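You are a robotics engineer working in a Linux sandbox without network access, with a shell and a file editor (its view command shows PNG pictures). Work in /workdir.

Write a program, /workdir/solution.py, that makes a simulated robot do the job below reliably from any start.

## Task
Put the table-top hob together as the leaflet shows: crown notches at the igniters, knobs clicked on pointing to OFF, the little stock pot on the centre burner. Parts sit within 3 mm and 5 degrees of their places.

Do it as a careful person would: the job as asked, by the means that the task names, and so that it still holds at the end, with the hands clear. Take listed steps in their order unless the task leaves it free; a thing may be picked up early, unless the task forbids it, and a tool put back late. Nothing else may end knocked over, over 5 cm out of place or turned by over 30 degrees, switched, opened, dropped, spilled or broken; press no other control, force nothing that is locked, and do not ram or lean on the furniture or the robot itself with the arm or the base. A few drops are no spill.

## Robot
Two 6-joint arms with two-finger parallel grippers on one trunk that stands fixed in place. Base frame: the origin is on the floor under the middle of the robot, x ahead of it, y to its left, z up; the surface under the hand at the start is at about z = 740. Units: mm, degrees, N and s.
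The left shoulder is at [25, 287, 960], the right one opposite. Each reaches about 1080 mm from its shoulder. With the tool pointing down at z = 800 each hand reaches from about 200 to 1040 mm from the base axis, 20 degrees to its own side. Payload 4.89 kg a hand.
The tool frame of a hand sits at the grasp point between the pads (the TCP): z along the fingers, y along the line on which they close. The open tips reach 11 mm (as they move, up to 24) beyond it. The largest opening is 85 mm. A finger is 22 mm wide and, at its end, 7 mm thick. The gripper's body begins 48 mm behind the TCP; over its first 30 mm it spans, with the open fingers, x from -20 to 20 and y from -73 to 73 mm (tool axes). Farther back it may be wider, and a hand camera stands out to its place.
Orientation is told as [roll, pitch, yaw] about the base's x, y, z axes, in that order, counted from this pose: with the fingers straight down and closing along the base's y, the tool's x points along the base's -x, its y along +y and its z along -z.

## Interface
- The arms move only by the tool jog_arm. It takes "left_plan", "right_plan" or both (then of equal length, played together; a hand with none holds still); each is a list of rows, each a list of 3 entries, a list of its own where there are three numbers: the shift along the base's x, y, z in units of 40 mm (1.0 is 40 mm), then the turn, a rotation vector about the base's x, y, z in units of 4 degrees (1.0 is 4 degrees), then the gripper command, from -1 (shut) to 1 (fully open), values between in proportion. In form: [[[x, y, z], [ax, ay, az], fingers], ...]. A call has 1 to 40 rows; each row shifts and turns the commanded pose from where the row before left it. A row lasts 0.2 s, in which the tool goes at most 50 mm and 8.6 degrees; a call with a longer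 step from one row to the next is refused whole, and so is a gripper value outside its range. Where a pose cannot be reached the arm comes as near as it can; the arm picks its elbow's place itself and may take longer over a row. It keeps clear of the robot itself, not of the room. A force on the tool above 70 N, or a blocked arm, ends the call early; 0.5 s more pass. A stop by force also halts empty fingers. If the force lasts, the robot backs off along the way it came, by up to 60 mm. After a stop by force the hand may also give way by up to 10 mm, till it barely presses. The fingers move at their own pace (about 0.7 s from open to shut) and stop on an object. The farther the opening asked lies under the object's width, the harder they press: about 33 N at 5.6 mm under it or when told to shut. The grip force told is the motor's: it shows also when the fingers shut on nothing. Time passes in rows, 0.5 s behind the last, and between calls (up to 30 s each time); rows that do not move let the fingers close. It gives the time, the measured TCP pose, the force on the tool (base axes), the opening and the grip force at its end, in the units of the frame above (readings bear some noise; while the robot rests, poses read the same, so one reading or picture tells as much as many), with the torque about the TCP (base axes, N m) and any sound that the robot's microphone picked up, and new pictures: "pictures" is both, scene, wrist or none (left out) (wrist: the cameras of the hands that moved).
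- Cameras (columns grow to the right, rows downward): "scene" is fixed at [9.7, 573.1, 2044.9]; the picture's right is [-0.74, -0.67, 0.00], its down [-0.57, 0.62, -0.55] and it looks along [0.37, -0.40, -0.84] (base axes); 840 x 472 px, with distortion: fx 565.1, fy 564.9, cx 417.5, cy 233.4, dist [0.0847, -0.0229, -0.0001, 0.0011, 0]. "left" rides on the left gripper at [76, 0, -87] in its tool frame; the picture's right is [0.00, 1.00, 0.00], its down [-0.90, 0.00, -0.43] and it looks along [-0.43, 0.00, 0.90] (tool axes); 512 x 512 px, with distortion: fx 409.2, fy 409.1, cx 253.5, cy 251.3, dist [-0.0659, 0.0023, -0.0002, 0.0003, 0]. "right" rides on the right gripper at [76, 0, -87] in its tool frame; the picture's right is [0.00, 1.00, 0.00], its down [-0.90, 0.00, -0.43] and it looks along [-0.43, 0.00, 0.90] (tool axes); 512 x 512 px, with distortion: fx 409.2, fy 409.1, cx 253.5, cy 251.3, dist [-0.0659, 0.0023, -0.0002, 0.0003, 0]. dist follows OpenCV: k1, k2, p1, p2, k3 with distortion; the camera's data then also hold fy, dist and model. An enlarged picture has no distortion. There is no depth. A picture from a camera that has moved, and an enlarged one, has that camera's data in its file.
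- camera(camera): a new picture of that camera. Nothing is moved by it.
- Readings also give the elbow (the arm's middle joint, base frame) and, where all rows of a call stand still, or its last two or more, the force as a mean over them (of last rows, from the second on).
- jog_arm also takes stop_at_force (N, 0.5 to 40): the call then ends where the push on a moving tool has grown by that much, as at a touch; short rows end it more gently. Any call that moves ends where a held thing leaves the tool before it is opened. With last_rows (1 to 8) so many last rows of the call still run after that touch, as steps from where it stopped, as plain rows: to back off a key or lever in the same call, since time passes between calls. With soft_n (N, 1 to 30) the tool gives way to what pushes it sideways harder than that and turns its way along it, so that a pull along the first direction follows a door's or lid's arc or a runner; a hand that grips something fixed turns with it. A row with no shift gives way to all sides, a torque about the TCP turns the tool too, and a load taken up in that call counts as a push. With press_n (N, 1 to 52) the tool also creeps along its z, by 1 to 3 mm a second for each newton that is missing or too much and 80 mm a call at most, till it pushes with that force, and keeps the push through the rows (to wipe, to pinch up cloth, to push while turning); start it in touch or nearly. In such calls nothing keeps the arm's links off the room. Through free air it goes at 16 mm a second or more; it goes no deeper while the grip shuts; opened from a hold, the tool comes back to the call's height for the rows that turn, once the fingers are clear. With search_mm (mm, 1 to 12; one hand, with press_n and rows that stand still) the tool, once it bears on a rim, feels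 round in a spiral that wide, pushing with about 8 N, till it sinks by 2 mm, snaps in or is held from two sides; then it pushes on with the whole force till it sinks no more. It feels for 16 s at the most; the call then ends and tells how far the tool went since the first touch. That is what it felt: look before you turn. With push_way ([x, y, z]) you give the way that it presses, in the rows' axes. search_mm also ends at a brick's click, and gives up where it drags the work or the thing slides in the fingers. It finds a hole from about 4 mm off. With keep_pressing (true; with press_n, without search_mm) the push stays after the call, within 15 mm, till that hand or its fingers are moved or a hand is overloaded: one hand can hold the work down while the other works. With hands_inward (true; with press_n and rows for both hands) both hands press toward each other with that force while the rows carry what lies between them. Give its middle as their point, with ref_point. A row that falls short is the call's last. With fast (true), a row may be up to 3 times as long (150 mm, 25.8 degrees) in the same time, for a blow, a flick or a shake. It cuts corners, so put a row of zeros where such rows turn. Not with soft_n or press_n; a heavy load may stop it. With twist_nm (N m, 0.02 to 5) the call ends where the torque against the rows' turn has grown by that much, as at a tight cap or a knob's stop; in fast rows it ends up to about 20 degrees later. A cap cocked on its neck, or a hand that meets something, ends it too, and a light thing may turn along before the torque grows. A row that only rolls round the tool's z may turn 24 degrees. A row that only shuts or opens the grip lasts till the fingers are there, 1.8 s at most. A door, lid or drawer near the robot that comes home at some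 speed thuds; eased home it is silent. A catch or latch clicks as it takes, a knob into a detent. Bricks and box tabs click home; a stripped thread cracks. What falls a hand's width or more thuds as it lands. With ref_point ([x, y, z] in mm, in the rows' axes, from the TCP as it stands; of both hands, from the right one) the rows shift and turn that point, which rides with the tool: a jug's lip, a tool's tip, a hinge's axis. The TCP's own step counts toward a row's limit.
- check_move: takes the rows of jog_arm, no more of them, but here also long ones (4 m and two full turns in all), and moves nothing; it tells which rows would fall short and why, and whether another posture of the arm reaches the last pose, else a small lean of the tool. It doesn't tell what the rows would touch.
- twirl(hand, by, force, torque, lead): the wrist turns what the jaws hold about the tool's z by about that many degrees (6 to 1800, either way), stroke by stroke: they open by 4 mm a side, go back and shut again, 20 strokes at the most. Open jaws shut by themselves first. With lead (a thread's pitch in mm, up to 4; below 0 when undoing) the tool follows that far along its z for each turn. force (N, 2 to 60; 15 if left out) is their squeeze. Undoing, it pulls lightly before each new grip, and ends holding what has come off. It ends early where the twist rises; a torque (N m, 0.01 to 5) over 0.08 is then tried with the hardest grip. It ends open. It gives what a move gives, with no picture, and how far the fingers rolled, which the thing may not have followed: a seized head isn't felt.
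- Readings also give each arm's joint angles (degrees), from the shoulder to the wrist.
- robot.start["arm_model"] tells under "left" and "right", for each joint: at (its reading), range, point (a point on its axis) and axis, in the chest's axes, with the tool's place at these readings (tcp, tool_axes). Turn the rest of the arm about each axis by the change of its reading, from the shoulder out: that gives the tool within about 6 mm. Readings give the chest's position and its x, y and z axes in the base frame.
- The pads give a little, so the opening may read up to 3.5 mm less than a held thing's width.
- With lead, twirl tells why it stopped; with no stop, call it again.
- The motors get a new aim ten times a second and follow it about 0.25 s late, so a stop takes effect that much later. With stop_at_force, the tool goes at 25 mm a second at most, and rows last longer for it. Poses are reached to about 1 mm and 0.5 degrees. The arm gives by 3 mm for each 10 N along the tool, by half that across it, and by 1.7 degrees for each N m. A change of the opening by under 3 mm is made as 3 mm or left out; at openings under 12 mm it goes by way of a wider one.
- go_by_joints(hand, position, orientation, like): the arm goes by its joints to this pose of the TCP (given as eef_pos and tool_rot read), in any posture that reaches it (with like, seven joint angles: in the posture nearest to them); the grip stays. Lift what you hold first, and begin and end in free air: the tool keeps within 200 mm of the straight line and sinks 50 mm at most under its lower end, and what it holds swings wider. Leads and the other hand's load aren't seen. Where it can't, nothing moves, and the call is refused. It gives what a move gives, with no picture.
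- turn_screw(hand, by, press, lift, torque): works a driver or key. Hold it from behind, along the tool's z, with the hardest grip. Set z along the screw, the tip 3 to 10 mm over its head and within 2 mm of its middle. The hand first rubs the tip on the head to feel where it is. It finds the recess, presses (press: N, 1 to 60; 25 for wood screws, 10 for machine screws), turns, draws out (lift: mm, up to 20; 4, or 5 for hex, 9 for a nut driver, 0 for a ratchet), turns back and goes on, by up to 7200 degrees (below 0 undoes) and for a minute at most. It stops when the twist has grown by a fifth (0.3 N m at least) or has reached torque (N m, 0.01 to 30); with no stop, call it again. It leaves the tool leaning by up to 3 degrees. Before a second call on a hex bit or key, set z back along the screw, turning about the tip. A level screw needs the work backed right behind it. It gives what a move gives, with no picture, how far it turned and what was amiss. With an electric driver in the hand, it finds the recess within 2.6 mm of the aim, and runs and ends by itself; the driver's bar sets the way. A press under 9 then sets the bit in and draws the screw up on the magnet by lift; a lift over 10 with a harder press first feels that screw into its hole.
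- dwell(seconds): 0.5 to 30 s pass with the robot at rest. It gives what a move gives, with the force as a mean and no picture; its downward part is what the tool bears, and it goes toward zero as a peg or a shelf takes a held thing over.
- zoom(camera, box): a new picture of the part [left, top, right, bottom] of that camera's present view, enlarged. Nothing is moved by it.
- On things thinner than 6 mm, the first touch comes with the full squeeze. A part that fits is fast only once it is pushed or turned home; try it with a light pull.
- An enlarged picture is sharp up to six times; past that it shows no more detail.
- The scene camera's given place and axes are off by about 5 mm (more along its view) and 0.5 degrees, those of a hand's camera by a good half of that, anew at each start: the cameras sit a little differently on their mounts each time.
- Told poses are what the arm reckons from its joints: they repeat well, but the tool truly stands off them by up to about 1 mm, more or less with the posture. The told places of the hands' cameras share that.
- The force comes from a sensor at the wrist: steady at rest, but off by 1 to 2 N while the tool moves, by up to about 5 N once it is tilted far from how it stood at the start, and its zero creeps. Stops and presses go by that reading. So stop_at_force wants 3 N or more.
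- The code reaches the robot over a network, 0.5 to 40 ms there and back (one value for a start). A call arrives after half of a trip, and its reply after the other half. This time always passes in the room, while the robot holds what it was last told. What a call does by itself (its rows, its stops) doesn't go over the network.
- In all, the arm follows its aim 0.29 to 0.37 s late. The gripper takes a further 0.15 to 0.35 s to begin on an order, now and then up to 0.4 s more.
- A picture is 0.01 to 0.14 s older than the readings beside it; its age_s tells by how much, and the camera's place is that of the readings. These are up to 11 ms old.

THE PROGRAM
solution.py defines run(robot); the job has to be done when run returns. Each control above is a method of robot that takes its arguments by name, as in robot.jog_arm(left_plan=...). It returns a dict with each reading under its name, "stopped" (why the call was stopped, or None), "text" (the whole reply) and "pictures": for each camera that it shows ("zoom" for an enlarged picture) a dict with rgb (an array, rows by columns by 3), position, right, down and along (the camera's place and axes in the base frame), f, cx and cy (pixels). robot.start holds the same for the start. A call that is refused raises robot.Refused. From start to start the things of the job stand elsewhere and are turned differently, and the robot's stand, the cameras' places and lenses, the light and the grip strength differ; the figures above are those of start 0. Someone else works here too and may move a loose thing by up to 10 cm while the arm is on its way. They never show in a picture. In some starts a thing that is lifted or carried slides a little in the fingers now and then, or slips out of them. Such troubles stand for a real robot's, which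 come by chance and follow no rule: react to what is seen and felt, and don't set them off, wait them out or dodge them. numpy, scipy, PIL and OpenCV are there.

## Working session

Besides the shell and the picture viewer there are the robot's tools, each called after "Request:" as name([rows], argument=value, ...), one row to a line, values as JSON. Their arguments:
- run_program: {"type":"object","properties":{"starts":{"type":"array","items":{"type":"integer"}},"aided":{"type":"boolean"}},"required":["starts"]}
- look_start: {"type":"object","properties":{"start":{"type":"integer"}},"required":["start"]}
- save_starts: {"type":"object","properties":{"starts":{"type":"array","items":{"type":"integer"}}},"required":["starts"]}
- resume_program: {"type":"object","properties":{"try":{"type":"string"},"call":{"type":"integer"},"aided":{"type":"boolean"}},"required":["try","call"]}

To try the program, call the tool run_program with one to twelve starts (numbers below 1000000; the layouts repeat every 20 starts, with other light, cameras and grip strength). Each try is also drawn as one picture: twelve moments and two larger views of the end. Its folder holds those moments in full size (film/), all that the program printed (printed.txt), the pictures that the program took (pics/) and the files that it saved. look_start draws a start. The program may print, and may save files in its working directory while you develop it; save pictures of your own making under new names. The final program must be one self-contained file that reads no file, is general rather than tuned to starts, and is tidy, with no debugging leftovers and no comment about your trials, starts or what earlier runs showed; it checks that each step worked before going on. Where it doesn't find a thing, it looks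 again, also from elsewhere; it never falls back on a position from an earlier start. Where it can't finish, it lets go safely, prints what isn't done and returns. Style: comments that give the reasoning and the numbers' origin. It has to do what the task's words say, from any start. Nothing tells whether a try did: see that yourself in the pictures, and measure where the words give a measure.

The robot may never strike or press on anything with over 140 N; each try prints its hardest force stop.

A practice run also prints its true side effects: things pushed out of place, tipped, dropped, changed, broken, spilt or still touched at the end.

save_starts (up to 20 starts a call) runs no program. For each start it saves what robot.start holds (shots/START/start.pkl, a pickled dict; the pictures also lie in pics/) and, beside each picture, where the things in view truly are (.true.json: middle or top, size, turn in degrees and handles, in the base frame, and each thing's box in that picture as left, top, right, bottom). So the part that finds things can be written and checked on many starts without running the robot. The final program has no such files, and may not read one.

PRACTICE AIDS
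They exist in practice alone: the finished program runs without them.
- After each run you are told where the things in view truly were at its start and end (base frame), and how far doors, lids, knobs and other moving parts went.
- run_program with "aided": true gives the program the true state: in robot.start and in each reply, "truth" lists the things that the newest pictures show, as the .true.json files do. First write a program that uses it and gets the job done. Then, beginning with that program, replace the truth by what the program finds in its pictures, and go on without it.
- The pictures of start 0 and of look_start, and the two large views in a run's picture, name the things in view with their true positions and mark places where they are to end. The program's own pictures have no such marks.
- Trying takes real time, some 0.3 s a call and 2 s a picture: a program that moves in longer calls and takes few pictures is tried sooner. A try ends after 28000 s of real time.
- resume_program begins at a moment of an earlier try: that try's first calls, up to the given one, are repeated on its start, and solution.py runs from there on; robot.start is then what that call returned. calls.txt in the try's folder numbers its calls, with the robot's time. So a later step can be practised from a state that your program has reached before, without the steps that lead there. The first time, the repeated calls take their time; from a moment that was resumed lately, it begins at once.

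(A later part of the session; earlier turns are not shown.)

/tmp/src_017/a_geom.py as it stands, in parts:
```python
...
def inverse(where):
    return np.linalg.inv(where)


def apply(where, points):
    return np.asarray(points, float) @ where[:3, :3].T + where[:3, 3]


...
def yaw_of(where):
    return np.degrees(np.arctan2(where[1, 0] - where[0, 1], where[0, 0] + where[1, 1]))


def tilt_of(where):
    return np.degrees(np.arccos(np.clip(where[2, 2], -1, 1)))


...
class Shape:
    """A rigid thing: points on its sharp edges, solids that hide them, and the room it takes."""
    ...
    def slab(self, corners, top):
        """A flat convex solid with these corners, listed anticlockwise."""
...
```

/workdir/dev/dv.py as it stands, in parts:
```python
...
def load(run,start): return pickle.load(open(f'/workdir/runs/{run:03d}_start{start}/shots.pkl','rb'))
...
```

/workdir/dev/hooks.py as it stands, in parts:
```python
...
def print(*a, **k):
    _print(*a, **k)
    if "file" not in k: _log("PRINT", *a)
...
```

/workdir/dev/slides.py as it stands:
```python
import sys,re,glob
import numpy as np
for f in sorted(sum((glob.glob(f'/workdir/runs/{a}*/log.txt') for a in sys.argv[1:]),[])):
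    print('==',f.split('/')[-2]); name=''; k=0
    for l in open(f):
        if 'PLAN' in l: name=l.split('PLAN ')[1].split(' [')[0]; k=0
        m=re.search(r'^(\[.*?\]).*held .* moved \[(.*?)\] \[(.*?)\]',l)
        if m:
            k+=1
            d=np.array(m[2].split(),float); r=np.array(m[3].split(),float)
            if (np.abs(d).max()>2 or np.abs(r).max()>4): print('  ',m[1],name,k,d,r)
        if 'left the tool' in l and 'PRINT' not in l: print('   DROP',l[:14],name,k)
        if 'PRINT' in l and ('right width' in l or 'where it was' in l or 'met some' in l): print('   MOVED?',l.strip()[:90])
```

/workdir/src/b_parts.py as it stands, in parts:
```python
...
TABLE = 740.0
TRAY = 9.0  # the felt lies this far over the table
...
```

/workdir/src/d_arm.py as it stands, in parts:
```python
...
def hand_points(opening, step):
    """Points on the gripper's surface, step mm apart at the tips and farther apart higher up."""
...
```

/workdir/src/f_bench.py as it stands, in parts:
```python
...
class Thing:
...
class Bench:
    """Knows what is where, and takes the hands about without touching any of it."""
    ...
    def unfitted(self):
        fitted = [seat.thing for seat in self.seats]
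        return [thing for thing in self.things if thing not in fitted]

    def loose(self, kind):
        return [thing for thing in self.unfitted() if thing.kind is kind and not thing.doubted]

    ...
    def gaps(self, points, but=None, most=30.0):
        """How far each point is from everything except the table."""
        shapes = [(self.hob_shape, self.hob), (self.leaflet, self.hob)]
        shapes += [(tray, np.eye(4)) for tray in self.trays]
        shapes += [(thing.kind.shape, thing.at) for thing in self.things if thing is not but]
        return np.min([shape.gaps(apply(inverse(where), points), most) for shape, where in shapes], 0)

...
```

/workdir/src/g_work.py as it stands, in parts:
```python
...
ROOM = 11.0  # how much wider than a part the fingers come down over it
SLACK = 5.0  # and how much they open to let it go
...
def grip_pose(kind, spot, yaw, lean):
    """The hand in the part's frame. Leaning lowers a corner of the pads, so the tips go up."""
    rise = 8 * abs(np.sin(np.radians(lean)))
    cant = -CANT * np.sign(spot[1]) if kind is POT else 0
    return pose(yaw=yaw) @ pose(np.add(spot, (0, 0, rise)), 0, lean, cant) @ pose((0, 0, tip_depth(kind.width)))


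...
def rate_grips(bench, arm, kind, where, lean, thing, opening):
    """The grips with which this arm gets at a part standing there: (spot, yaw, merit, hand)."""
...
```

Request:
run_program(starts=[4,5,7,9,10,12,13,15,16,17,18,19])

```text
start 4: the program ran to its end; ended at 569 s after 337 calls; force stops 0; side effects: none; picture: runs/021_start4/film.png
truly, at the start (base frame, mm): table-top hob middle [605.0, 170.0, 781.0], turned -90.0 degrees; small burner crown middle [719.0, -348.0, 749.0], turned 109.0 degrees; small burner cover middle [748.0, -176.0, 755.0], turned 11.0 degrees; medium burner crown middle [660.0, -163.0, 758.0], turned 140.0 degrees; medium burner cover middle [745.0, -257.0, 755.0], turned -90.0 degrees; big burner crown middle [480.0, 546.0, 758.0], turned -164.0 degrees; ring burner cover middle [663.0, 540.0, 755.0], turned -90.0 degrees; inner burner crown middle [757.0, 585.0, 758.0], turned -90.0 degrees; inner burner cover middle [562.0, 680.0, 746.0], turned -24.0 degrees; side grate middle [875.0, 367.0, 771.0], turned -90.0 degrees; ringed centre grate middle [875.0, -5.0, 771.0], turned -90.0 degrees; side grate middle [875.0, 192.0, 771.0], turned -90.0 degrees; knob bezel middle [573.0, -141.0, 753.0], turned -90.0 degrees; knob bezel middle [654.0, -261.0, 753.0], turned 76.0 degrees; knob bezel middle [631.0, -341.0, 744.0], turned 157.0 degrees; little stock pot middle [915.0, -240.0, 803.0], turned -89.0 degrees
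truly, at the end (base frame, mm): table-top hob middle [605.0, 170.0, 781.0], turned -90.0 degrees; small burner crown middle [638.0, 338.0, 816.0], turned -90.0 degrees; small burner cover middle [748.0, -176.0, 755.0], turned 11.0 degrees; medium burner crown middle [638.0, 3.0, 816.0], turned -90.0 degrees; medium burner cover middle [638.0, 3.0, 826.0], turned -90.0 degrees; big burner crown middle [638.0, 170.0, 816.0], turned -90.0 degrees; ring burner cover middle [638.0, 171.0, 826.0], turned -119.0 degrees; inner burner crown middle [638.0, 171.0, 821.0], turned -90.0 degrees; inner burner cover middle [638.0, 171.0, 831.0], turned -39.0 degrees; side grate middle [875.0, 367.0, 771.0], turned -90.0 degrees; ringed centre grate middle [875.0, -5.0, 771.0], turned -90.0 degrees; side grate middle [875.0, 192.0, 771.0], turned -90.0 degrees; knob bezel middle [573.0, -141.0, 753.0], turned -90.0 degrees; knob bezel middle [654.0, -261.0, 753.0], turned 76.0 degrees; knob bezel middle [631.0, -341.0, 744.0], turned 157.0 degrees; little stock pot middle [915.0, -240.0, 803.0], turned -89.0 degrees
small cover: there is no way to grip it
small cover: there is no way to grip it
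small cover: there is no way to grip it
small cover: there is no way to grip it
small cover: there is no way to grip it
small cover: there is no way to grip it
small cover: there is no way to grip it
small cover: there is no way to grip it
Not done: small cover, left grate, middle grate, right grate, left bezel, middle bezel, right bezel, left knob, middle knob, right knob, pot
t 570 cpu 187

start 5: the program ran to its end; ended at 1143 s after 608 calls; force stops 0; side effects: none; picture: runs/021_start5/film.png
truly, at the start (base frame, mm): table-top hob middle [555.0, 70.0, 781.0], turned -90.0 degrees; small burner crown middle [610.0, -357.0, 758.0], turned -20.0 degrees; small burner cover middle [657.0, -458.0, 746.0], turned -2.0 degrees; medium burner crown middle [610.0, -263.0, 758.0], turned 140.0 degrees; medium burner cover middle [558.0, -491.0, 746.0], turned 20.0 degrees; big burner crown middle [470.0, 464.0, 758.0], turned 166.0 degrees; ring burner cover middle [613.0, 440.0, 755.0], turned -90.0 degrees; inner burner crown middle [707.0, 485.0, 758.0], turned -90.0 degrees; inner burner cover middle [707.0, 400.0, 755.0], turned -90.0 degrees; side grate middle [825.0, 267.0, 771.0], turned -90.0 degrees; ringed centre grate middle [825.0, -105.0, 771.0], turned -90.0 degrees; side grate middle [825.0, 92.0, 771.0], turned -90.0 degrees; knob bezel middle [523.0, -241.0, 753.0], turned -90.0 degrees; knob bezel middle [523.0, -310.0, 753.0], turned -90.0 degrees; knob bezel middle [523.0, -379.0, 753.0], turned -90.0 degrees; little stock pot middle [842.0, -349.0, 803.0], turned -93.0 degrees
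truly, at the end (base frame, mm): table-top hob middle [555.0, 70.0, 781.0], turned -90.0 degrees; small burner crown middle [588.0, 237.0, 816.0], turned -90.0 degrees; small burner cover middle [588.0, 237.0, 826.0], turned 43.0 degrees; medium burner crown middle [588.0, -97.0, 816.0], turned -90.0 degrees; medium burner cover middle [588.0, -97.0, 826.0], turned 35.0 degrees; big burner crown middle [588.0, 70.0, 816.0], turned -90.0 degrees; ring burner cover middle [588.0, 70.0, 826.0], turned -105.0 degrees; inner burner cover middle [588.0, 70.0, 831.0], turned -90.0 degrees; side grate middle [588.0, -98.0, 825.0], turned -90.0 degrees; ringed centre grate middle [588.0, 70.0, 825.0], turned -90.0 degrees; side grate middle [587.0, 237.0, 825.0], turned -90.0 degrees; knob bezel middle [443.0, -96.0, 807.0], turned -120.0 degrees; knob bezel middle [443.0, 237.0, 807.0], turned -60.0 degrees; knob bezel middle [443.0, 71.0, 807.0], turned -75.0 degrees; little stock pot middle [588.0, 71.0, 911.0], turned -90.0 degrees; brass control knob middle [443.0, 237.0, 827.0], turned -90.0 degrees
right grate: it doesn't sink into its seat
The hob is put together.
t 1143 cpu 90

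start 7: the program ran to its end; ended at 1246 s after 670 calls; force stops 0; side effects: none; picture: runs/021_start7/film.png
truly, at the start (base frame, mm): table-top hob middle [605.0, -30.0, 781.0], turned -90.0 degrees; small burner crown middle [658.0, -480.0, 758.0], turned -43.0 degrees; small burner cover middle [745.0, -363.0, 755.0], turned -90.0 degrees; medium burner crown middle [660.0, -363.0, 758.0], turned 140.0 degrees; medium burner cover middle [751.0, -488.0, 755.0], turned -54.0 degrees; big burner crown middle [482.0, 360.0, 758.0], turned -165.0 degrees; ring burner cover middle [663.0, 340.0, 755.0], turned -90.0 degrees; inner burner crown middle [757.0, 385.0, 758.0], turned -90.0 degrees; inner burner cover middle [955.0, 334.0, 746.0], turned -135.0 degrees; side grate middle [875.0, 167.0, 771.0], turned -90.0 degrees; ringed centre grate middle [875.0, -205.0, 771.0], turned -90.0 degrees; side grate middle [875.0, -8.0, 771.0], turned -90.0 degrees; knob bezel middle [573.0, -341.0, 753.0], turned -90.0 degrees; knob bezel middle [599.0, -582.0, 744.0], turned -10.0 degrees; knob bezel middle [512.0, -582.0, 744.0], turned -10.0 degrees; little stock pot middle [925.0, -453.0, 803.0], turned -90.0 degrees
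truly, at the end (base frame, mm): table-top hob middle [605.0, -30.0, 781.0], turned -90.0 degrees; small burner crown middle [639.0, 137.0, 816.0], turned -90.0 degrees; small burner cover middle [639.0, 137.0, 826.0], turned -90.0 degrees; medium burner crown middle [638.0, -197.0, 816.0], turned -90.0 degrees; medium burner cover middle [638.0, -197.0, 826.0], turned -52.0 degrees; big burner crown middle [638.0, -30.0, 816.0], turned -90.0 degrees; ring burner cover middle [638.0, -29.0, 826.0], turned -106.0 degrees; inner burner crown middle [637.0, -29.0, 821.0], turned -120.0 degrees; inner burner cover middle [637.0, -29.0, 831.0], turned -135.0 degrees; side grate middle [638.0, -197.0, 825.0], turned -90.0 degrees; ringed centre grate middle [639.0, -30.0, 825.0], turned -90.0 degrees; side grate middle [638.0, 138.0, 825.0], turned -90.0 degrees; knob bezel middle [494.0, -197.0, 807.0], turned -105.0 degrees; knob bezel middle [493.0, 137.0, 807.0], turned 6.0 degrees; knob bezel middle [494.0, -30.0, 807.0], turned 5.0 degrees; little stock pot middle [638.0, -29.0, 911.0], turned -90.0 degrees
medium cover: it isn't where it was
right knob: it isn't where it was
right knob: stopped in row 5 (right hand): the force on the tool changed by as much as was asked; the commanded pose now lies on the row's line, as far along as the tool got
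The hob is put together.
t 1246 cpu 95

start 9: the program ran to its end; ended at 1166 s after 632 calls; force stops 0; side effects: none; picture: runs/021_start9/film.png
truly, at the start (base frame, mm): table-top hob middle [605.0, 20.0, 781.0], turned -90.0 degrees; small burner crown middle [734.0, -412.0, 758.0], turned 6.0 degrees; small burner cover middle [758.0, -301.0, 755.0], turned 103.0 degrees; medium burner crown middle [660.0, -313.0, 758.0], turned 140.0 degrees; medium burner cover middle [500.0, -543.0, 746.0], turned 171.0 degrees; big burner crown middle [527.0, 390.0, 758.0], turned 70.0 degrees; ring burner cover middle [663.0, 390.0, 755.0], turned -90.0 degrees; inner burner crown middle [757.0, 435.0, 758.0], turned -90.0 degrees; inner burner cover middle [757.0, 350.0, 755.0], turned -90.0 degrees; side grate middle [875.0, 217.0, 771.0], turned -90.0 degrees; ringed centre grate middle [875.0, -155.0, 771.0], turned -90.0 degrees; side grate middle [875.0, 42.0, 771.0], turned -90.0 degrees; knob bezel middle [573.0, -291.0, 753.0], turned -90.0 degrees; knob bezel middle [600.0, -504.0, 744.0], turned -93.0 degrees; knob bezel middle [693.0, -539.0, 744.0], turned -22.0 degrees; little stock pot middle [904.0, -387.0, 803.0], turned -91.0 degrees
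truly, at the end (base frame, mm): table-top hob middle [605.0, 20.0, 781.0], turned -90.0 degrees; small burner crown middle [638.0, 187.0, 816.0], turned -90.0 degrees; small burner cover middle [638.0, 188.0, 826.0], turned 132.0 degrees; medium burner crown middle [638.0, -147.0, 816.0], turned -90.0 degrees; medium burner cover middle [639.0, -146.0, 826.0], turned 171.0 degrees; big burner crown middle [638.0, 21.0, 816.0], turned -90.0 degrees; ring burner cover middle [638.0, 21.0, 826.0], turned -105.0 degrees; inner burner crown middle [637.0, 20.0, 821.0], turned -90.0 degrees; side grate middle [639.0, -147.0, 825.0], turned -90.0 degrees; ringed centre grate middle [639.0, 21.0, 825.0], turned -90.0 degrees; side grate middle [638.0, 187.0, 825.0], turned -90.0 degrees; knob bezel middle [493.0, -146.0, 807.0], turned -120.0 degrees; knob bezel middle [493.0, 21.0, 807.0], turned -92.0 degrees; knob bezel middle [493.0, 188.0, 807.0], turned 8.0 degrees; little stock pot middle [638.0, 20.0, 911.0], turned -90.0 degrees; brass control knob middle [493.0, 187.0, 827.0], turned -90.0 degrees
big crown: stopped in row 11 (left hand): the held thing left the tool; the commanded pose is now the measured one
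inner cover: it isn't where it was
small cover: it isn't where it was
middle knob: stopped in row 40 (right hand): the held thing left the tool; the commanded pose is now the measured one
The hob is put together.
t 1166 cpu 89

start 10: the program ran to its end; ended at 1413 s after 713 calls; force stops 0; side effects: none; picture: runs/021_start10/film.png
truly, at the start (base frame, mm): table-top hob middle [555.0, 70.0, 781.0], turned -90.0 degrees; small burner crown middle [610.0, -357.0, 758.0], turned -20.0 degrees; small burner cover middle [698.0, -286.0, 755.0], turned 71.0 degrees; medium burner crown middle [610.0, -263.0, 758.0], turned 140.0 degrees; medium burner cover middle [596.0, -488.0, 746.0], turned -23.0 degrees; big burner crown middle [446.0, 432.0, 758.0], turned 10.0 degrees; ring burner cover middle [613.0, 440.0, 755.0], turned -90.0 degrees; inner burner crown middle [707.0, 485.0, 758.0], turned -90.0 degrees; inner burner cover middle [873.0, 453.0, 746.0], turned 127.0 degrees; side grate middle [825.0, 267.0, 771.0], turned -90.0 degrees; ringed centre grate middle [840.0, -107.0, 771.0], turned 0.0 degrees; side grate middle [825.0, 92.0, 771.0], turned -90.0 degrees; knob bezel middle [523.0, -241.0, 753.0], turned -90.0 degrees; knob bezel middle [486.0, -480.0, 744.0], turned 13.0 degrees; knob bezel middle [523.0, -379.0, 753.0], turned -90.0 degrees; little stock pot middle [856.0, -365.0, 803.0], turned -81.0 degrees
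truly, at the end (base frame, mm): table-top hob middle [555.0, 70.0, 781.0], turned -90.0 degrees; small burner crown middle [588.0, 236.0, 816.0], turned -90.0 degrees; small burner cover middle [588.0, 236.0, 826.0], turned 71.0 degrees; medium burner crown middle [588.0, -97.0, 816.0], turned -90.0 degrees; medium burner cover middle [588.0, -97.0, 826.0], turned -23.0 degrees; ring burner cover middle [589.0, 70.0, 826.0], turned -90.0 degrees; inner burner cover middle [588.0, 70.0, 831.0], turned 112.0 degrees; side grate middle [589.0, -98.0, 825.0], turned -90.0 degrees; ringed centre grate middle [587.0, 70.0, 825.0], turned 90.0 degrees; side grate middle [588.0, 237.0, 825.0], turned -90.0 degrees; knob bezel middle [443.0, 237.0, 807.0], turned 43.0 degrees; knob bezel middle [444.0, 70.0, 807.0], turned -75.0 degrees; little stock pot middle [589.0, 70.0, 911.0], turned -89.0 degrees; brass control knob middle [443.0, 237.0, 827.0], turned -90.0 degrees; brass control knob middle [443.0, 70.0, 827.0], turned -90.0 degrees
middle grate: it doesn't sink into its seat
The hob is put together.
t 1413 cpu 117

start 12: the program ran to its end; ended at 1251 s after 641 calls; force stops 0; side effects: none; picture: runs/021_start12/film.png
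truly, at the start (base frame, mm): table-top hob middle [655.0, 170.0, 781.0], turned -90.0 degrees; small burner crown middle [710.0, -257.0, 758.0], turned -20.0 degrees; small burner cover middle [644.0, -366.0, 746.0], turned -125.0 degrees; medium burner crown middle [710.0, -163.0, 758.0], turned 140.0 degrees; medium burner cover middle [795.0, -257.0, 755.0], turned -90.0 degrees; big burner crown middle [577.0, 540.0, 758.0], turned 70.0 degrees; ring burner cover middle [713.0, 540.0, 755.0], turned -90.0 degrees; inner burner crown middle [807.0, 585.0, 758.0], turned -90.0 degrees; inner burner cover middle [807.0, 500.0, 755.0], turned -90.0 degrees; side grate middle [960.0, 528.0, 767.0], turned 12.0 degrees; ringed centre grate middle [925.0, -5.0, 771.0], turned -90.0 degrees; side grate middle [925.0, 192.0, 771.0], turned -90.0 degrees; knob bezel middle [530.0, -395.0, 744.0], turned 52.0 degrees; knob bezel middle [633.0, -243.0, 753.0], turned -176.0 degrees; knob bezel middle [784.0, -325.0, 749.0], turned 7.0 degrees; little stock pot middle [967.0, -257.0, 803.0], turned -97.0 degrees
truly, at the end (base frame, mm): table-top hob middle [655.0, 170.0, 781.0], turned -90.0 degrees; small burner crown middle [689.0, 337.0, 816.0], turned -90.0 degrees; small burner cover middle [688.0, 337.0, 826.0], turned -96.0 degrees; medium burner crown middle [689.0, 3.0, 816.0], turned -90.0 degrees; medium burner cover middle [689.0, 4.0, 826.0], turned -90.0 degrees; big burner crown middle [689.0, 171.0, 816.0], turned -90.0 degrees; ring burner cover middle [688.0, 171.0, 826.0], turned -89.0 degrees; inner burner crown middle [689.0, 170.0, 821.0], turned -90.0 degrees; inner burner cover middle [689.0, 170.0, 831.0], turned -105.0 degrees; side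 grate middle [688.0, 337.0, 825.0], turned 90.0 degrees; ringed centre grate middle [689.0, 171.0, 825.0], turned -90.0 degrees; side grate middle [688.0, 3.0, 825.0], turned -90.0 degrees; knob bezel middle [543.0, 170.0, 807.0], turned 67.0 degrees; knob bezel middle [543.0, 337.0, 807.0], turned -177.0 degrees; knob bezel middle [543.0, 3.0, 807.0], turned -38.0 degrees; little stock pot middle [688.0, 170.0, 911.0], turned -86.0 degrees
The hob is put together.
t 1251 cpu 94

start 13: the program ran to its end; ended at 762 s after 397 calls; force stops 0; side effects: none; picture: runs/021_start13/film.png
truly, at the start (base frame, mm): table-top hob middle [505.0, -30.0, 781.0], turned -90.0 degrees; small burner crown middle [627.0, -582.0, 749.0], turned -14.0 degrees; small burner cover middle [484.0, -580.0, 746.0], turned -45.0 degrees; medium burner crown middle [560.0, -363.0, 758.0], turned 140.0 degrees; medium burner cover middle [645.0, -457.0, 755.0], turned -90.0 degrees; big burner crown middle [412.0, 370.0, 758.0], turned -119.0 degrees; ring burner cover middle [563.0, 340.0, 755.0], turned -90.0 degrees; inner burner crown middle [657.0, 385.0, 758.0], turned -90.0 degrees; inner burner cover middle [777.0, 335.0, 746.0], turned 172.0 degrees; side grate middle [775.0, 167.0, 771.0], turned -90.0 degrees; ringed centre grate middle [775.0, -205.0, 771.0], turned -90.0 degrees; side grate middle [775.0, -8.0, 771.0], turned -90.0 degrees; knob bezel middle [473.0, -341.0, 753.0], turned -90.0 degrees; knob bezel middle [473.0, -410.0, 753.0], turned -90.0 degrees; knob bezel middle [396.0, -580.0, 744.0], turned -54.0 degrees; little stock pot middle [791.0, -466.0, 803.0], turned -88.0 degrees
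truly, at the end (base frame, mm): table-top hob middle [505.0, -30.0, 781.0], turned -90.0 degrees; small burner crown middle [539.0, 137.0, 816.0], turned -90.0 degrees; small burner cover middle [539.0, 137.0, 826.0], turned -30.0 degrees; medium burner crown middle [538.0, -197.0, 816.0], turned -90.0 degrees; medium burner cover middle [539.0, -197.0, 826.0], turned -75.0 degrees; big burner crown middle [538.0, -30.0, 816.0], turned -90.0 degrees; ring burner cover middle [539.0, -30.0, 826.0], turned -121.0 degrees; inner burner cover middle [539.0, -30.0, 831.0], turned 172.0 degrees; side grate middle [539.0, -198.0, 825.0], turned -90.0 degrees; ringed centre grate middle [538.0, -31.0, 825.0], turned -90.0 degrees; side grate middle [538.0, 136.0, 825.0], turned -90.0 degrees; knob bezel middle [473.0, -341.0, 753.0], turned -90.0 degrees; knob bezel middle [473.0, -410.0, 753.0], turned -90.0 degrees; knob bezel middle [396.0, -580.0, 744.0], turned -54.0 degrees; little stock pot middle [791.0, -466.0, 803.0], turned -88.0 degrees; brass control knob middle [400.0, -344.0, 764.0], turned -40.0 degrees
left bezel: there is no way to grip it
left bezel: there is no way to grip it
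left bezel: there is no way to grip it
left bezel: there is no way to grip it
left bezel: there is no way to grip it
left bezel: there is no way to grip it
left bezel: there is no way to grip it
left bezel: there is no way to grip it
Not done: left bezel, middle bezel, right bezel, left knob, middle knob, right knob, pot
t 762 cpu 291

start 15: the program ran to its end; ended at 1223 s after 638 calls; force stops 0; side effects: none; picture: runs/021_start15/film.png
truly, at the start (base frame, mm): table-top hob middle [655.0, 70.0, 781.0], turned -90.0 degrees; small burner crown middle [710.0, -357.0, 758.0], turned -20.0 degrees; small burner cover middle [587.0, -330.0, 755.0], turned -137.0 degrees; medium burner crown middle [710.0, -263.0, 758.0], turned 140.0 degrees; medium burner cover middle [795.0, -357.0, 755.0], turned -90.0 degrees; big burner crown middle [552.0, 450.0, 758.0], turned -144.0 degrees; ring burner cover middle [713.0, 440.0, 755.0], turned -90.0 degrees; inner burner crown middle [807.0, 485.0, 758.0], turned -90.0 degrees; inner burner cover middle [913.0, 436.0, 746.0], turned 6.0 degrees; side grate middle [925.0, 267.0, 771.0], turned -90.0 degrees; ringed centre grate middle [925.0, -105.0, 771.0], turned -90.0 degrees; side grate middle [925.0, 92.0, 771.0], turned -90.0 degrees; knob bezel middle [830.0, -479.0, 744.0], turned 156.0 degrees; knob bezel middle [536.0, -461.0, 744.0], turned 27.0 degrees; knob bezel middle [758.0, -486.0, 744.0], turned 90.0 degrees; little stock pot middle [957.0, -346.0, 803.0], turned -88.0 degrees
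truly, at the end (base frame, mm): table-top hob middle [655.0, 70.0, 781.0], turned -90.0 degrees; small burner crown middle [688.0, 238.0, 816.0], turned -90.0 degrees; small burner cover middle [688.0, 238.0, 826.0], turned -108.0 degrees; medium burner crown middle [688.0, -97.0, 816.0], turned -90.0 degrees; medium burner cover middle [688.0, -97.0, 826.0], turned -90.0 degrees; big burner crown middle [688.0, 70.0, 816.0], turned -90.0 degrees; ring burner cover middle [688.0, 70.0, 826.0], turned -91.0 degrees; inner burner crown middle [688.0, 70.0, 821.0], turned -90.0 degrees; side grate middle [688.0, -97.0, 825.0], turned -90.0 degrees; ringed centre grate middle [689.0, 70.0, 825.0], turned -90.0 degrees; side grate middle [687.0, 238.0, 825.0], turned -90.0 degrees; knob bezel middle [543.0, 237.0, 807.0], turned 165.0 degrees; knob bezel middle [543.0, -96.0, 807.0], turned 43.0 degrees; knob bezel middle [543.0, 70.0, 807.0], turned 135.0 degrees; little stock pot middle [688.0, 70.0, 911.0], turned -90.0 degrees; brass control knob middle [543.0, 237.0, 827.0], turned -89.0 degrees
big crown: stopped in row 6 (left hand): the held thing left the tool; the commanded pose is now the measured one
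middle grate: stopped in row 7 (right hand): the held thing left the tool; the commanded pose is now the measured one
The hob is put together.
t 1223 cpu 94

start 16: the program ran to its end; ended at 1232 s after 669 calls; force stops 0; side effects: none; picture: runs/021_start16/film.png
truly, at the start (base frame, mm): table-top hob middle [555.0, 20.0, 781.0], turned -90.0 degrees; small burner crown middle [610.0, -407.0, 758.0], turned -20.0 degrees; small burner cover middle [700.0, -342.0, 755.0], turned 71.0 degrees; medium burner crown middle [610.0, -313.0, 758.0], turned 140.0 degrees; medium burner cover middle [704.0, -428.0, 755.0], turned -6.0 degrees; big burner crown middle [472.0, 354.0, 758.0], turned 173.0 degrees; ring burner cover middle [613.0, 390.0, 755.0], turned -90.0 degrees; inner burner crown middle [707.0, 435.0, 758.0], turned -90.0 degrees; inner burner cover middle [863.0, 431.0, 746.0], turned -25.0 degrees; side grate middle [825.0, 217.0, 771.0], turned -90.0 degrees; ringed centre grate middle [825.0, -155.0, 771.0], turned -90.0 degrees; side grate middle [825.0, 42.0, 771.0], turned -90.0 degrees; knob bezel middle [523.0, -291.0, 753.0], turned -90.0 degrees; knob bezel middle [635.0, -533.0, 744.0], turned -45.0 degrees; knob bezel middle [513.0, -439.0, 753.0], turned -14.0 degrees; little stock pot middle [879.0, -399.0, 803.0], turned -97.0 degrees
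truly, at the end (base frame, mm): table-top hob middle [555.0, 20.0, 781.0], turned -90.0 degrees; small burner crown middle [588.0, 187.0, 816.0], turned -89.0 degrees; small burner cover middle [588.0, 187.0, 826.0], turned 71.0 degrees; medium burner crown middle [588.0, -146.0, 816.0], turned -90.0 degrees; medium burner cover middle [587.0, -147.0, 826.0], turned -7.0 degrees; big burner crown middle [588.0, 21.0, 816.0], turned -91.0 degrees; ring burner cover middle [588.0, 20.0, 826.0], turned -90.0 degrees; inner burner crown middle [588.0, 20.0, 821.0], turned -103.0 degrees; side grate middle [590.0, -147.0, 825.0], turned -90.0 degrees; ringed centre grate middle [589.0, 20.0, 825.0], turned -90.0 degrees; side grate middle [588.0, 187.0, 825.0], turned -90.0 degrees; knob bezel middle [443.0, 187.0, 807.0], turned -45.0 degrees; little stock pot middle [588.0, 21.0, 911.0], turned -90.0 degrees; brass control knob middle [443.0, 187.0, 827.0], turned -91.0 degrees
small crown: it doesn't sink into its seat
middle bezel: stopped in row 16 (right hand): the held thing left the tool; the commanded pose is now the measured one
middle bezel: it doesn't sink into its seat
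right knob: stopped in row 9 (right hand): the held thing left the tool; the commanded pose is now the measured one
The hob is put together.
t 1232 cpu 95

start 17: the program ran to its end; ended at 1753 s after 860 calls; force stops 0; side effects: none; picture: runs/021_start17/film.png
truly, at the start (base frame, mm): table-top hob middle [555.0, 70.0, 781.0], turned -90.0 degrees; small burner crown middle [610.0, -357.0, 758.0], turned -20.0 degrees; small burner cover middle [701.0, -255.0, 755.0], turned -4.0 degrees; medium burner crown middle [610.0, -263.0, 758.0], turned 140.0 degrees; medium burner cover middle [695.0, -357.0, 755.0], turned -90.0 degrees; big burner crown middle [461.0, 450.0, 758.0], turned -120.0 degrees; ring burner cover middle [613.0, 440.0, 755.0], turned -90.0 degrees; inner burner crown middle [707.0, 485.0, 758.0], turned -90.0 degrees; inner burner cover middle [801.0, 443.0, 746.0], turned 121.0 degrees; side grate middle [825.0, 267.0, 771.0], turned -90.0 degrees; ringed centre grate middle [825.0, -105.0, 771.0], turned -90.0 degrees; side grate middle [825.0, 92.0, 771.0], turned -90.0 degrees; knob bezel middle [520.0, -233.0, 753.0], turned -2.0 degrees; knob bezel middle [523.0, -310.0, 753.0], turned -90.0 degrees; knob bezel middle [694.0, -471.0, 744.0], turned 17.0 degrees; little stock pot middle [871.0, -365.0, 803.0], turned -70.0 degrees
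truly, at the end (base frame, mm): table-top hob middle [555.0, 70.0, 781.0], turned -90.0 degrees; small burner crown middle [589.0, 237.0, 816.0], turned -90.0 degrees; small burner cover middle [588.0, 237.0, 826.0], turned -4.0 degrees; medium burner crown middle [588.0, -97.0, 816.0], turned -90.0 degrees; medium burner cover middle [588.0, -97.0, 826.0], turned -90.0 degrees; big burner crown middle [588.0, 70.0, 816.0], turned -90.0 degrees; ring burner cover middle [588.0, 70.0, 826.0], turned -120.0 degrees; inner burner crown middle [589.0, 71.0, 821.0], turned -90.0 degrees; inner burner cover middle [588.0, 71.0, 831.0], turned 106.0 degrees; side grate middle [588.0, -96.0, 825.0], turned -90.0 degrees; ringed centre grate middle [589.0, 71.0, 825.0], turned -90.0 degrees; side grate middle [588.0, 237.0, 825.0], turned -90.0 degrees; knob bezel middle [443.0, 70.0, 807.0], turned -75.0 degrees; knob bezel middle [443.0, 238.0, 807.0], turned 32.0 degrees; little stock pot middle [589.0, 70.0, 911.0], turned -90.0 degrees; brass control knob middle [443.0, 237.0, 827.0], turned -90.0 degrees
inner crown: the grip isn't of the right width
middle grate: it doesn't sink into its seat
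The hob is put together.
t 1753 cpu 182

start 18: the program ran to its end; ended at 1140 s after 592 calls; force stops 0; side effects: none; picture: runs/021_start18/film.png
truly, at the start (base frame, mm): table-top hob middle [555.0, 20.0, 781.0], turned -90.0 degrees; small burner crown middle [572.0, -432.0, 758.0], turned 178.0 degrees; small burner cover middle [664.0, -540.0, 746.0], turned 107.0 degrees; medium burner crown middle [610.0, -313.0, 758.0], turned 140.0 degrees; medium burner cover middle [695.0, -407.0, 755.0], turned -90.0 degrees; big burner crown middle [454.0, 383.0, 758.0], turned -69.0 degrees; ring burner cover middle [613.0, 390.0, 755.0], turned -90.0 degrees; inner burner crown middle [707.0, 435.0, 758.0], turned -90.0 degrees; inner burner cover middle [799.0, 448.0, 746.0], turned 155.0 degrees; side grate middle [878.0, 232.0, 767.0], turned 1.0 degrees; ringed centre grate middle [825.0, -155.0, 771.0], turned -90.0 degrees; side grate middle [825.0, 42.0, 771.0], turned -90.0 degrees; knob bezel middle [523.0, -291.0, 753.0], turned -90.0 degrees; knob bezel middle [698.0, -282.0, 753.0], turned 172.0 degrees; knob bezel middle [539.0, -514.0, 744.0], turned -132.0 degrees; little stock pot middle [868.0, -400.0, 803.0], turned -100.0 degrees
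truly, at the end (base frame, mm): table-top hob middle [555.0, 20.0, 781.0], turned -90.0 degrees; small burner crown middle [588.0, 186.0, 816.0], turned -90.0 degrees; small burner cover middle [588.0, 186.0, 826.0], turned 121.0 degrees; medium burner crown middle [589.0, -146.0, 816.0], turned -90.0 degrees; medium burner cover middle [589.0, -146.0, 826.0], turned -75.0 degrees; big burner crown middle [589.0, 20.0, 816.0], turned -90.0 degrees; ring burner cover middle [590.0, 20.0, 826.0], turned -105.0 degrees; inner burner crown middle [588.0, 20.0, 821.0], turned -135.0 degrees; inner burner cover middle [587.0, 20.0, 831.0], turned 156.0 degrees; side grate middle [589.0, -146.0, 825.0], turned -90.0 degrees; ringed centre grate middle [589.0, 21.0, 825.0], turned -90.0 degrees; side grate middle [588.0, 188.0, 825.0], turned -90.0 degrees; knob bezel middle [443.0, 187.0, 807.0], turned -116.0 degrees; little stock pot middle [588.0, 21.0, 911.0], turned -90.0 degrees; brass control knob middle [443.0, 187.0, 827.0], turned -90.0 degrees
right knob: the grip isn't of the right width
The hob is put together.
t 1140 cpu 88

start 19: the program ran to its end; ended at 1158 s after 597 calls; force stops 0; side effects: none; picture: runs/021_start19/film.png
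truly, at the start (base frame, mm): table-top hob middle [655.0, 20.0, 781.0], turned -90.0 degrees; small burner crown middle [710.0, -407.0, 758.0], turned -20.0 degrees; small burner cover middle [817.0, -501.0, 746.0], turned -90.0 degrees; medium burner crown middle [710.0, -313.0, 758.0], turned 140.0 degrees; medium burner cover middle [795.0, -407.0, 755.0], turned -90.0 degrees; big burner crown middle [536.0, 368.0, 758.0], turned -42.0 degrees; ring burner cover middle [713.0, 390.0, 755.0], turned -90.0 degrees; inner burner crown middle [807.0, 435.0, 758.0], turned -90.0 degrees; inner burner cover middle [1039.0, 371.0, 746.0], turned -159.0 degrees; side grate middle [925.0, 217.0, 771.0], turned -90.0 degrees; ringed centre grate middle [925.0, -155.0, 771.0], turned -90.0 degrees; side grate middle [925.0, 42.0, 771.0], turned -90.0 degrees; knob bezel middle [623.0, -291.0, 753.0], turned -90.0 degrees; knob bezel middle [799.0, -321.0, 753.0], turned -152.0 degrees; knob bezel middle [559.0, -526.0, 744.0], turned -112.0 degrees; little stock pot middle [972.0, -413.0, 803.0], turned -89.0 degrees
truly, at the end (base frame, mm): table-top hob middle [655.0, 20.0, 781.0], turned -90.0 degrees; small burner crown middle [689.0, 188.0, 816.0], turned -90.0 degrees; small burner cover middle [689.0, 188.0, 826.0], turned -60.0 degrees; medium burner crown middle [687.0, -147.0, 816.0], turned -90.0 degrees; medium burner cover middle [688.0, -146.0, 826.0], turned -90.0 degrees; big burner crown middle [688.0, 20.0, 816.0], turned -90.0 degrees; ring burner cover middle [688.0, 21.0, 826.0], turned -89.0 degrees; inner burner crown middle [688.0, 21.0, 821.0], turned -105.0 degrees; inner burner cover middle [688.0, 21.0, 831.0], turned -173.0 degrees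; side grate middle [688.0, -147.0, 825.0], turned -90.0 degrees; ringed centre grate middle [689.0, 21.0, 825.0], turned -90.0 degrees; side grate middle [688.0, 188.0, 825.0], turned -89.0 degrees; knob bezel middle [543.0, -147.0, 807.0], turned -75.0 degrees; knob bezel middle [543.0, 20.0, 807.0], turned -136.0 degrees; knob bezel middle [543.0, 188.0, 807.0], turned -113.0 degrees; little stock pot middle [689.0, 20.0, 911.0], turned -90.0 degrees
left bezel: the grip isn't of the right width
The hob is put together.
t 1158 cpu 86
```

```bash
cd /workdir; python dev/slides.py 021 | cut -c1-130; grep -h -E "RESULT pot" runs/021_*/log.txt | cut -c1-100; for s in 4 13; do ls runs/021_start$s/state | sort -n | tail -2; done
```

```text
== 021_start10
   [700 1375s] pot -> pot right 1 [-3.7   0.73 -0.12] [ 0.1  0.4 -2.9]
== 021_start12
== 021_start13
== 021_start15
   DROP [216 254s]   j big crown -> big crown left 1
   [339 541s] inner cover -> inner cover left 2 [-0.39 -0.07 -3.14] [-0. -0.  0.]
   DROP [424 735s]   j middle grate -> middle grate right 0
   [442 763s] middle grate -> middle grate right 1 [ 0.64 -4.55 -8.03] [-5.2 -0.7  0. ]
   [625 1185s] pot -> pot right 1 [-2.31  1.28 -0.23] [ 0.1  0.2 -1.9]
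== 021_start16
   [196 233s] inner crown -> inner crown left 2 [-0.97  0.12 -3.38] [0.2 1.2 0. ]
   DROP [469 814s]   j middle bezel -> middle bezel right 1
   [572 1026s] left knob -> left knob right 2 [-0.52  2.4   0.72] [4.4 0.1 0.8]
   DROP [616 1119s]    right knob -> right knob right 1
== 021_start17
   MOVED? [288 436s] PRINT inner crown: the grip isn't of the right width
   [427 740s] inner crown -> inner crown left 1 [-0.83  0.18  2.27] [-1.5 -0.8 -0. ]
   [847 1716s] pot -> pot right 1 [-2.53  1.17  1.03] [-0.3  0.3 -2. ]
== 021_start18
   [251 374s] small crown -> small crown right 2 [ 0.45 -0.24 -3.26] [ 0.  -0.   0.2]
   [272 423s] ring cover -> ring cover left 2 [-0.26  0.48 -5.42] [ 3.5 -0.   0. ]
   [379 656s] middle grate -> middle grate right 1 [-0.88  6.23 -9.55] [ 5.5 -0.  -0.2]
   MOVED? [541 1026s] PRINT right knob: the grip isn't of the right width
== 021_start19
   [380 662s] middle grate -> middle grate right 1 [ 0.94  5.15 -9.08] [ 6.6 -2.6 -0.1]
   MOVED? [428 780s] PRINT left bezel: the grip isn't of the right width
   [541 1032s] middle knob -> middle knob right 2 [-0.89 -2.46  1.19] [-4.3  0.  -1.5]
== 021_start4
== 021_start5
   [595 1106s] pot -> pot right 1 [-2.99  0.23  0.31] [-0.   0.3 -2.4]
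== 021_start7
   [316 476s] inner cover -> inner cover left 1 [-1.28  0.34  2.4 ] [ 4.7  7.  -0.1]
   [319 487s] inner cover -> inner cover left 2 [ 0.07 -0.87 -3.25] [-3.8 -0.4 -0.2]
   MOVED? [335 523s] PRINT medium cover: it isn't where it was
   [511 901s] right bezel -> right bezel right 2 [ 0.44  0.02 -4.08] [-0.  0.  0.]
   [556 999s] middle knob -> middle knob right 2 [ 0.61  0.1  -3.59] [-0.3 -0.9 -0.4]
   MOVED? [572 1028s] PRINT right knob: it isn't where it was
   [657 1210s] pot -> pot right 1 [-3.53  0.76 -0.06] [ 0.   0.3 -2.7]
== 021_start9
   DROP [185 189s]   j big crown -> big crown left 1
   MOVED? [301 451s] PRINT inner cover: it isn't where it was
   [319 483s] inner cover -> inner cover left 2 [-0.19 -0.04 -2.74] [ 0. -0.  0.]
   MOVED? [355 559s] PRINT small cover: it isn't where it was
   [533 944s] left knob -> left knob right 2 [-0.15 -0.27 -5.27] [-0.2 -1.2 -0.2]
   DROP [555 1000s]    middle knob -> middle knob right 1
[712 1407s] RESULT pot [ 0.84  0.43 -0.05] y0.6 t0.1 s0.71 None
[640 1246s] RESULT pot [0.04 0.12 0.28] y-176.4 t0.1 s0.69 None
[637 1218s] RESULT pot [ 0.14  0.2  -0.05] y-0.1 t0.2 s0.75 None
[668 1226s] RESULT pot [-0.1   0.26 -0.14] y179.7 t0.1 s0.72 None
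[859 1747s] RESULT pot [-0.07 -0.75 -0.13] y0.3 t0.3 s0.67 None
[591 1133s] RESULT pot [-0.54  0.56 -0.52] y-180.0 t0.2 s0.75 None
[596 1153s] RESULT pot [1.33 0.47 0.13] y1.7 t0.1 s0.72 None
[607 1137s] RESULT pot [ 0.26  0.69 -0.1 ] y0.1 t0.0 s0.67 None
[669 1240s] RESULT pot [ 0.05  1.11 -0.31] y0.2 t0.1 s0.71 None
[631 1161s] RESULT pot [0.25 0.56 0.17] y0.0 t0.1 s0.76 None
314.pkl
336.pkl
374.pkl
396.pkl
```

```bash
cd /workdir; cat > dev/st.py <<'E'
exec(open('/workdir/dev/dv.py').read())
import base64,time
def state(run,n=None):
    d=glob.glob(f'/workdir/runs/{run}')[0]
    if n is None: n=max(int(os.path.basename(f)[:-4]) for f in glob.glob(d+'/state/*.pkl'))
    S=pickle.load(open(f'{d}/state/{n}.pkl','rb'))
    class R: start=dict(pickle.load(open('/workdir/shots/0/start.pkl','rb')),**S['start'])
    b=Bench(R); b.hob=S['hob']
    b.mishaps=[(b.arms[m[0]=='right'],m[1]) for m in S['mishaps'] if isinstance(m,tuple)]
    for a,(m,h,o) in zip(b.arms,S['arms']): a.mount,a.hob,a.order=m,h,o
    K={s.kind.name:s.kind for s in b.seats}
    for n,at,s,d in S['things']: b.things.append(Thing(K[n],at,s,b.hob)); b.things[-1].doubted=d
    for s,i in zip(b.seats,S['seats']): s.thing=None if i is None else b.things[i]
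    b.trays=[Shape().slab(c,TABLE+TRAY+1) for c in S['trays']]
    return b
def hp(b,w): d=inverse(b.hob)@w; return f'{d[:3,3].round(1)} y{yaw_of(d):.0f} t{tilt_of(d):.1f}'
E
cat > /tmp/t.py <<'E'
exec(open('/workdir/dev/st.py').read())
for run in ('021_start4','021_start13'):
    b=state(run); seat=next(s for s in b.seats if not s.thing); print(run,seat.name, b.hob[:3,3])
    for t in b.unfitted(): print('  ',t.kind.name,hp(b,t.at),round(t.support,2))
    for t in b.loose(seat.kind):
        for a in b.arms:
            print(a.side,'pick',[len(rate_grips(b,a,seat.kind,t.at,l,t,ROOM)) for l in (0,10,-10)],'put',[len(rate_grips(b,a,seat.kind,a.hob@seat.at,l,t,SLACK)) for l in (0,10,-10)])
            r=[]
            for yaw in range(0,180,15):
                hand=t.at@grip_pose(seat.kind,seat.kind.spots[0],yaw,0); pts=np.vstack([hand_points(round(seat.kind.width+e),3) for e in (0,ROOM)]); c=apply(hand,pts)
                r.append((round(b.gaps(c,t,1.0).min(),1),round(c[:,2].min()-TABLE,1)))
            print('    ',[float(x[0]) for x in r], r[0][1], t.at[2,3])
E
python /tmp/t.py
```

```text
021_start4 small cover [638.05 169.89 802.28]
   side grate [237.2 196.4 -53.5] y0 t0.2 0.71
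   side grate [237.2  21.5 -53.7] y0 t0.2 0.72
   centre grate [ 237.8 -174.3  -53.2] y-0 t0.2 0.79
   pot [ 277.4 -409.7  -62.4] y1 t0.2 0.74
   small cover [ 111.1 -346.   -55.5] y-0 t5.1 0.58
   knob [ -91.2 -390.9  -54.2] y-101 t0.2 0.79
   knob [-137.2 -314.   -54.2] y50 t0.2 0.77
   bezel [ -64.3 -310.9  -54.1] y0 t0.2 0.71
   knob [-149.2 -480.9  -54.9] y-14 t28.9 0.64
   bezel [  16.7 -430.8  -54.1] y0 t0.2 0.6
   bezel [  -6.  -511.   -63.1] y0 t0.2 0.6
left pick [0, 0, 0] put [22, 22, 22]
     [-4.2, -4.2, -4.1, -4.3, -4.2, -3.9, -3.5, -2.9, -2.5, -3.1, -3.7, -4.0] 5.8 746.6415797827821
right pick [0, 0, 0] put [0, 0, 0]
     [-4.2, -4.2, -4.1, -4.3, -4.2, -3.9, -3.5, -2.9, -2.5, -3.1, -3.7, -4.0] 5.8 746.6415797827821
021_start13 left bezel [537.92 -30.66 802.76]
   bezel [34.8  6.9 -6.1] y1 t41.7 0.48
   pot [ 253.5 -436.6  -62.5] y2 t0.1 0.7
   knob [-166.4 -394.9  -53.9] y171 t0.1 0.72
   knob [ -71.3 -454.   -54.1] y108 t0.1 0.69
   bezel [ -64.2 -311.   -53.8] y0 t0.1 0.59
   bezel [ -64.2 -380.   -53.8] y0 t0.1 0.59
   knob [-137.8 -314.1  -53.8] y50 t0.1 0.73
left pick [0, 0, 0] put [18, 19, 19]
     [-15.6, -14.5, -19.0, -23.3, -26.4, -28.0, -27.9, -27.6, -28.1, -26.9, -24.1, -20.0] 47.1 796.6244835457528
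right pick [0, 0, 0] put [17, 18, 18]
     [-15.6, -14.5, -19.0, -23.3, -26.4, -28.0, -27.9, -27.6, -28.1, -26.9, -24.1, -20.0] 47.1 796.6244835457528
left pick [14, 10, 9] put [18, 19, 19]
     [-1.0, -4.0, -2.6, 0.4, 0.4, 0.4, 0.4, 0.4, 0.4, 0.4, -2.6, -4.0] 10.4 749.227194161672
right pick [15, 15, 13] put [17, 18, 18]
     [-1.0, -4.0, -2.6, 0.4, 0.4, 0.4, 0.4, 0.4, 0.4, 0.4, -2.6, -4.0] 10.4 749.227194161672
left pick [0, 7, 9] put [18, 19, 19]
     [0.4, 0.4, 0.4, 0.4, 0.4, 0.4, 0.4, 0.4, 0.4, 0.4, 0.4, 0.4] 10.4 749.2443300416704
right pick [21, 22, 21] put [17, 18, 18]
     [0.4, 0.4, 0.4, 0.4, 0.4, 0.4, 0.4, 0.4, 0.4, 0.4, 0.4, 0.4] 10.4 749.2443300416704
```

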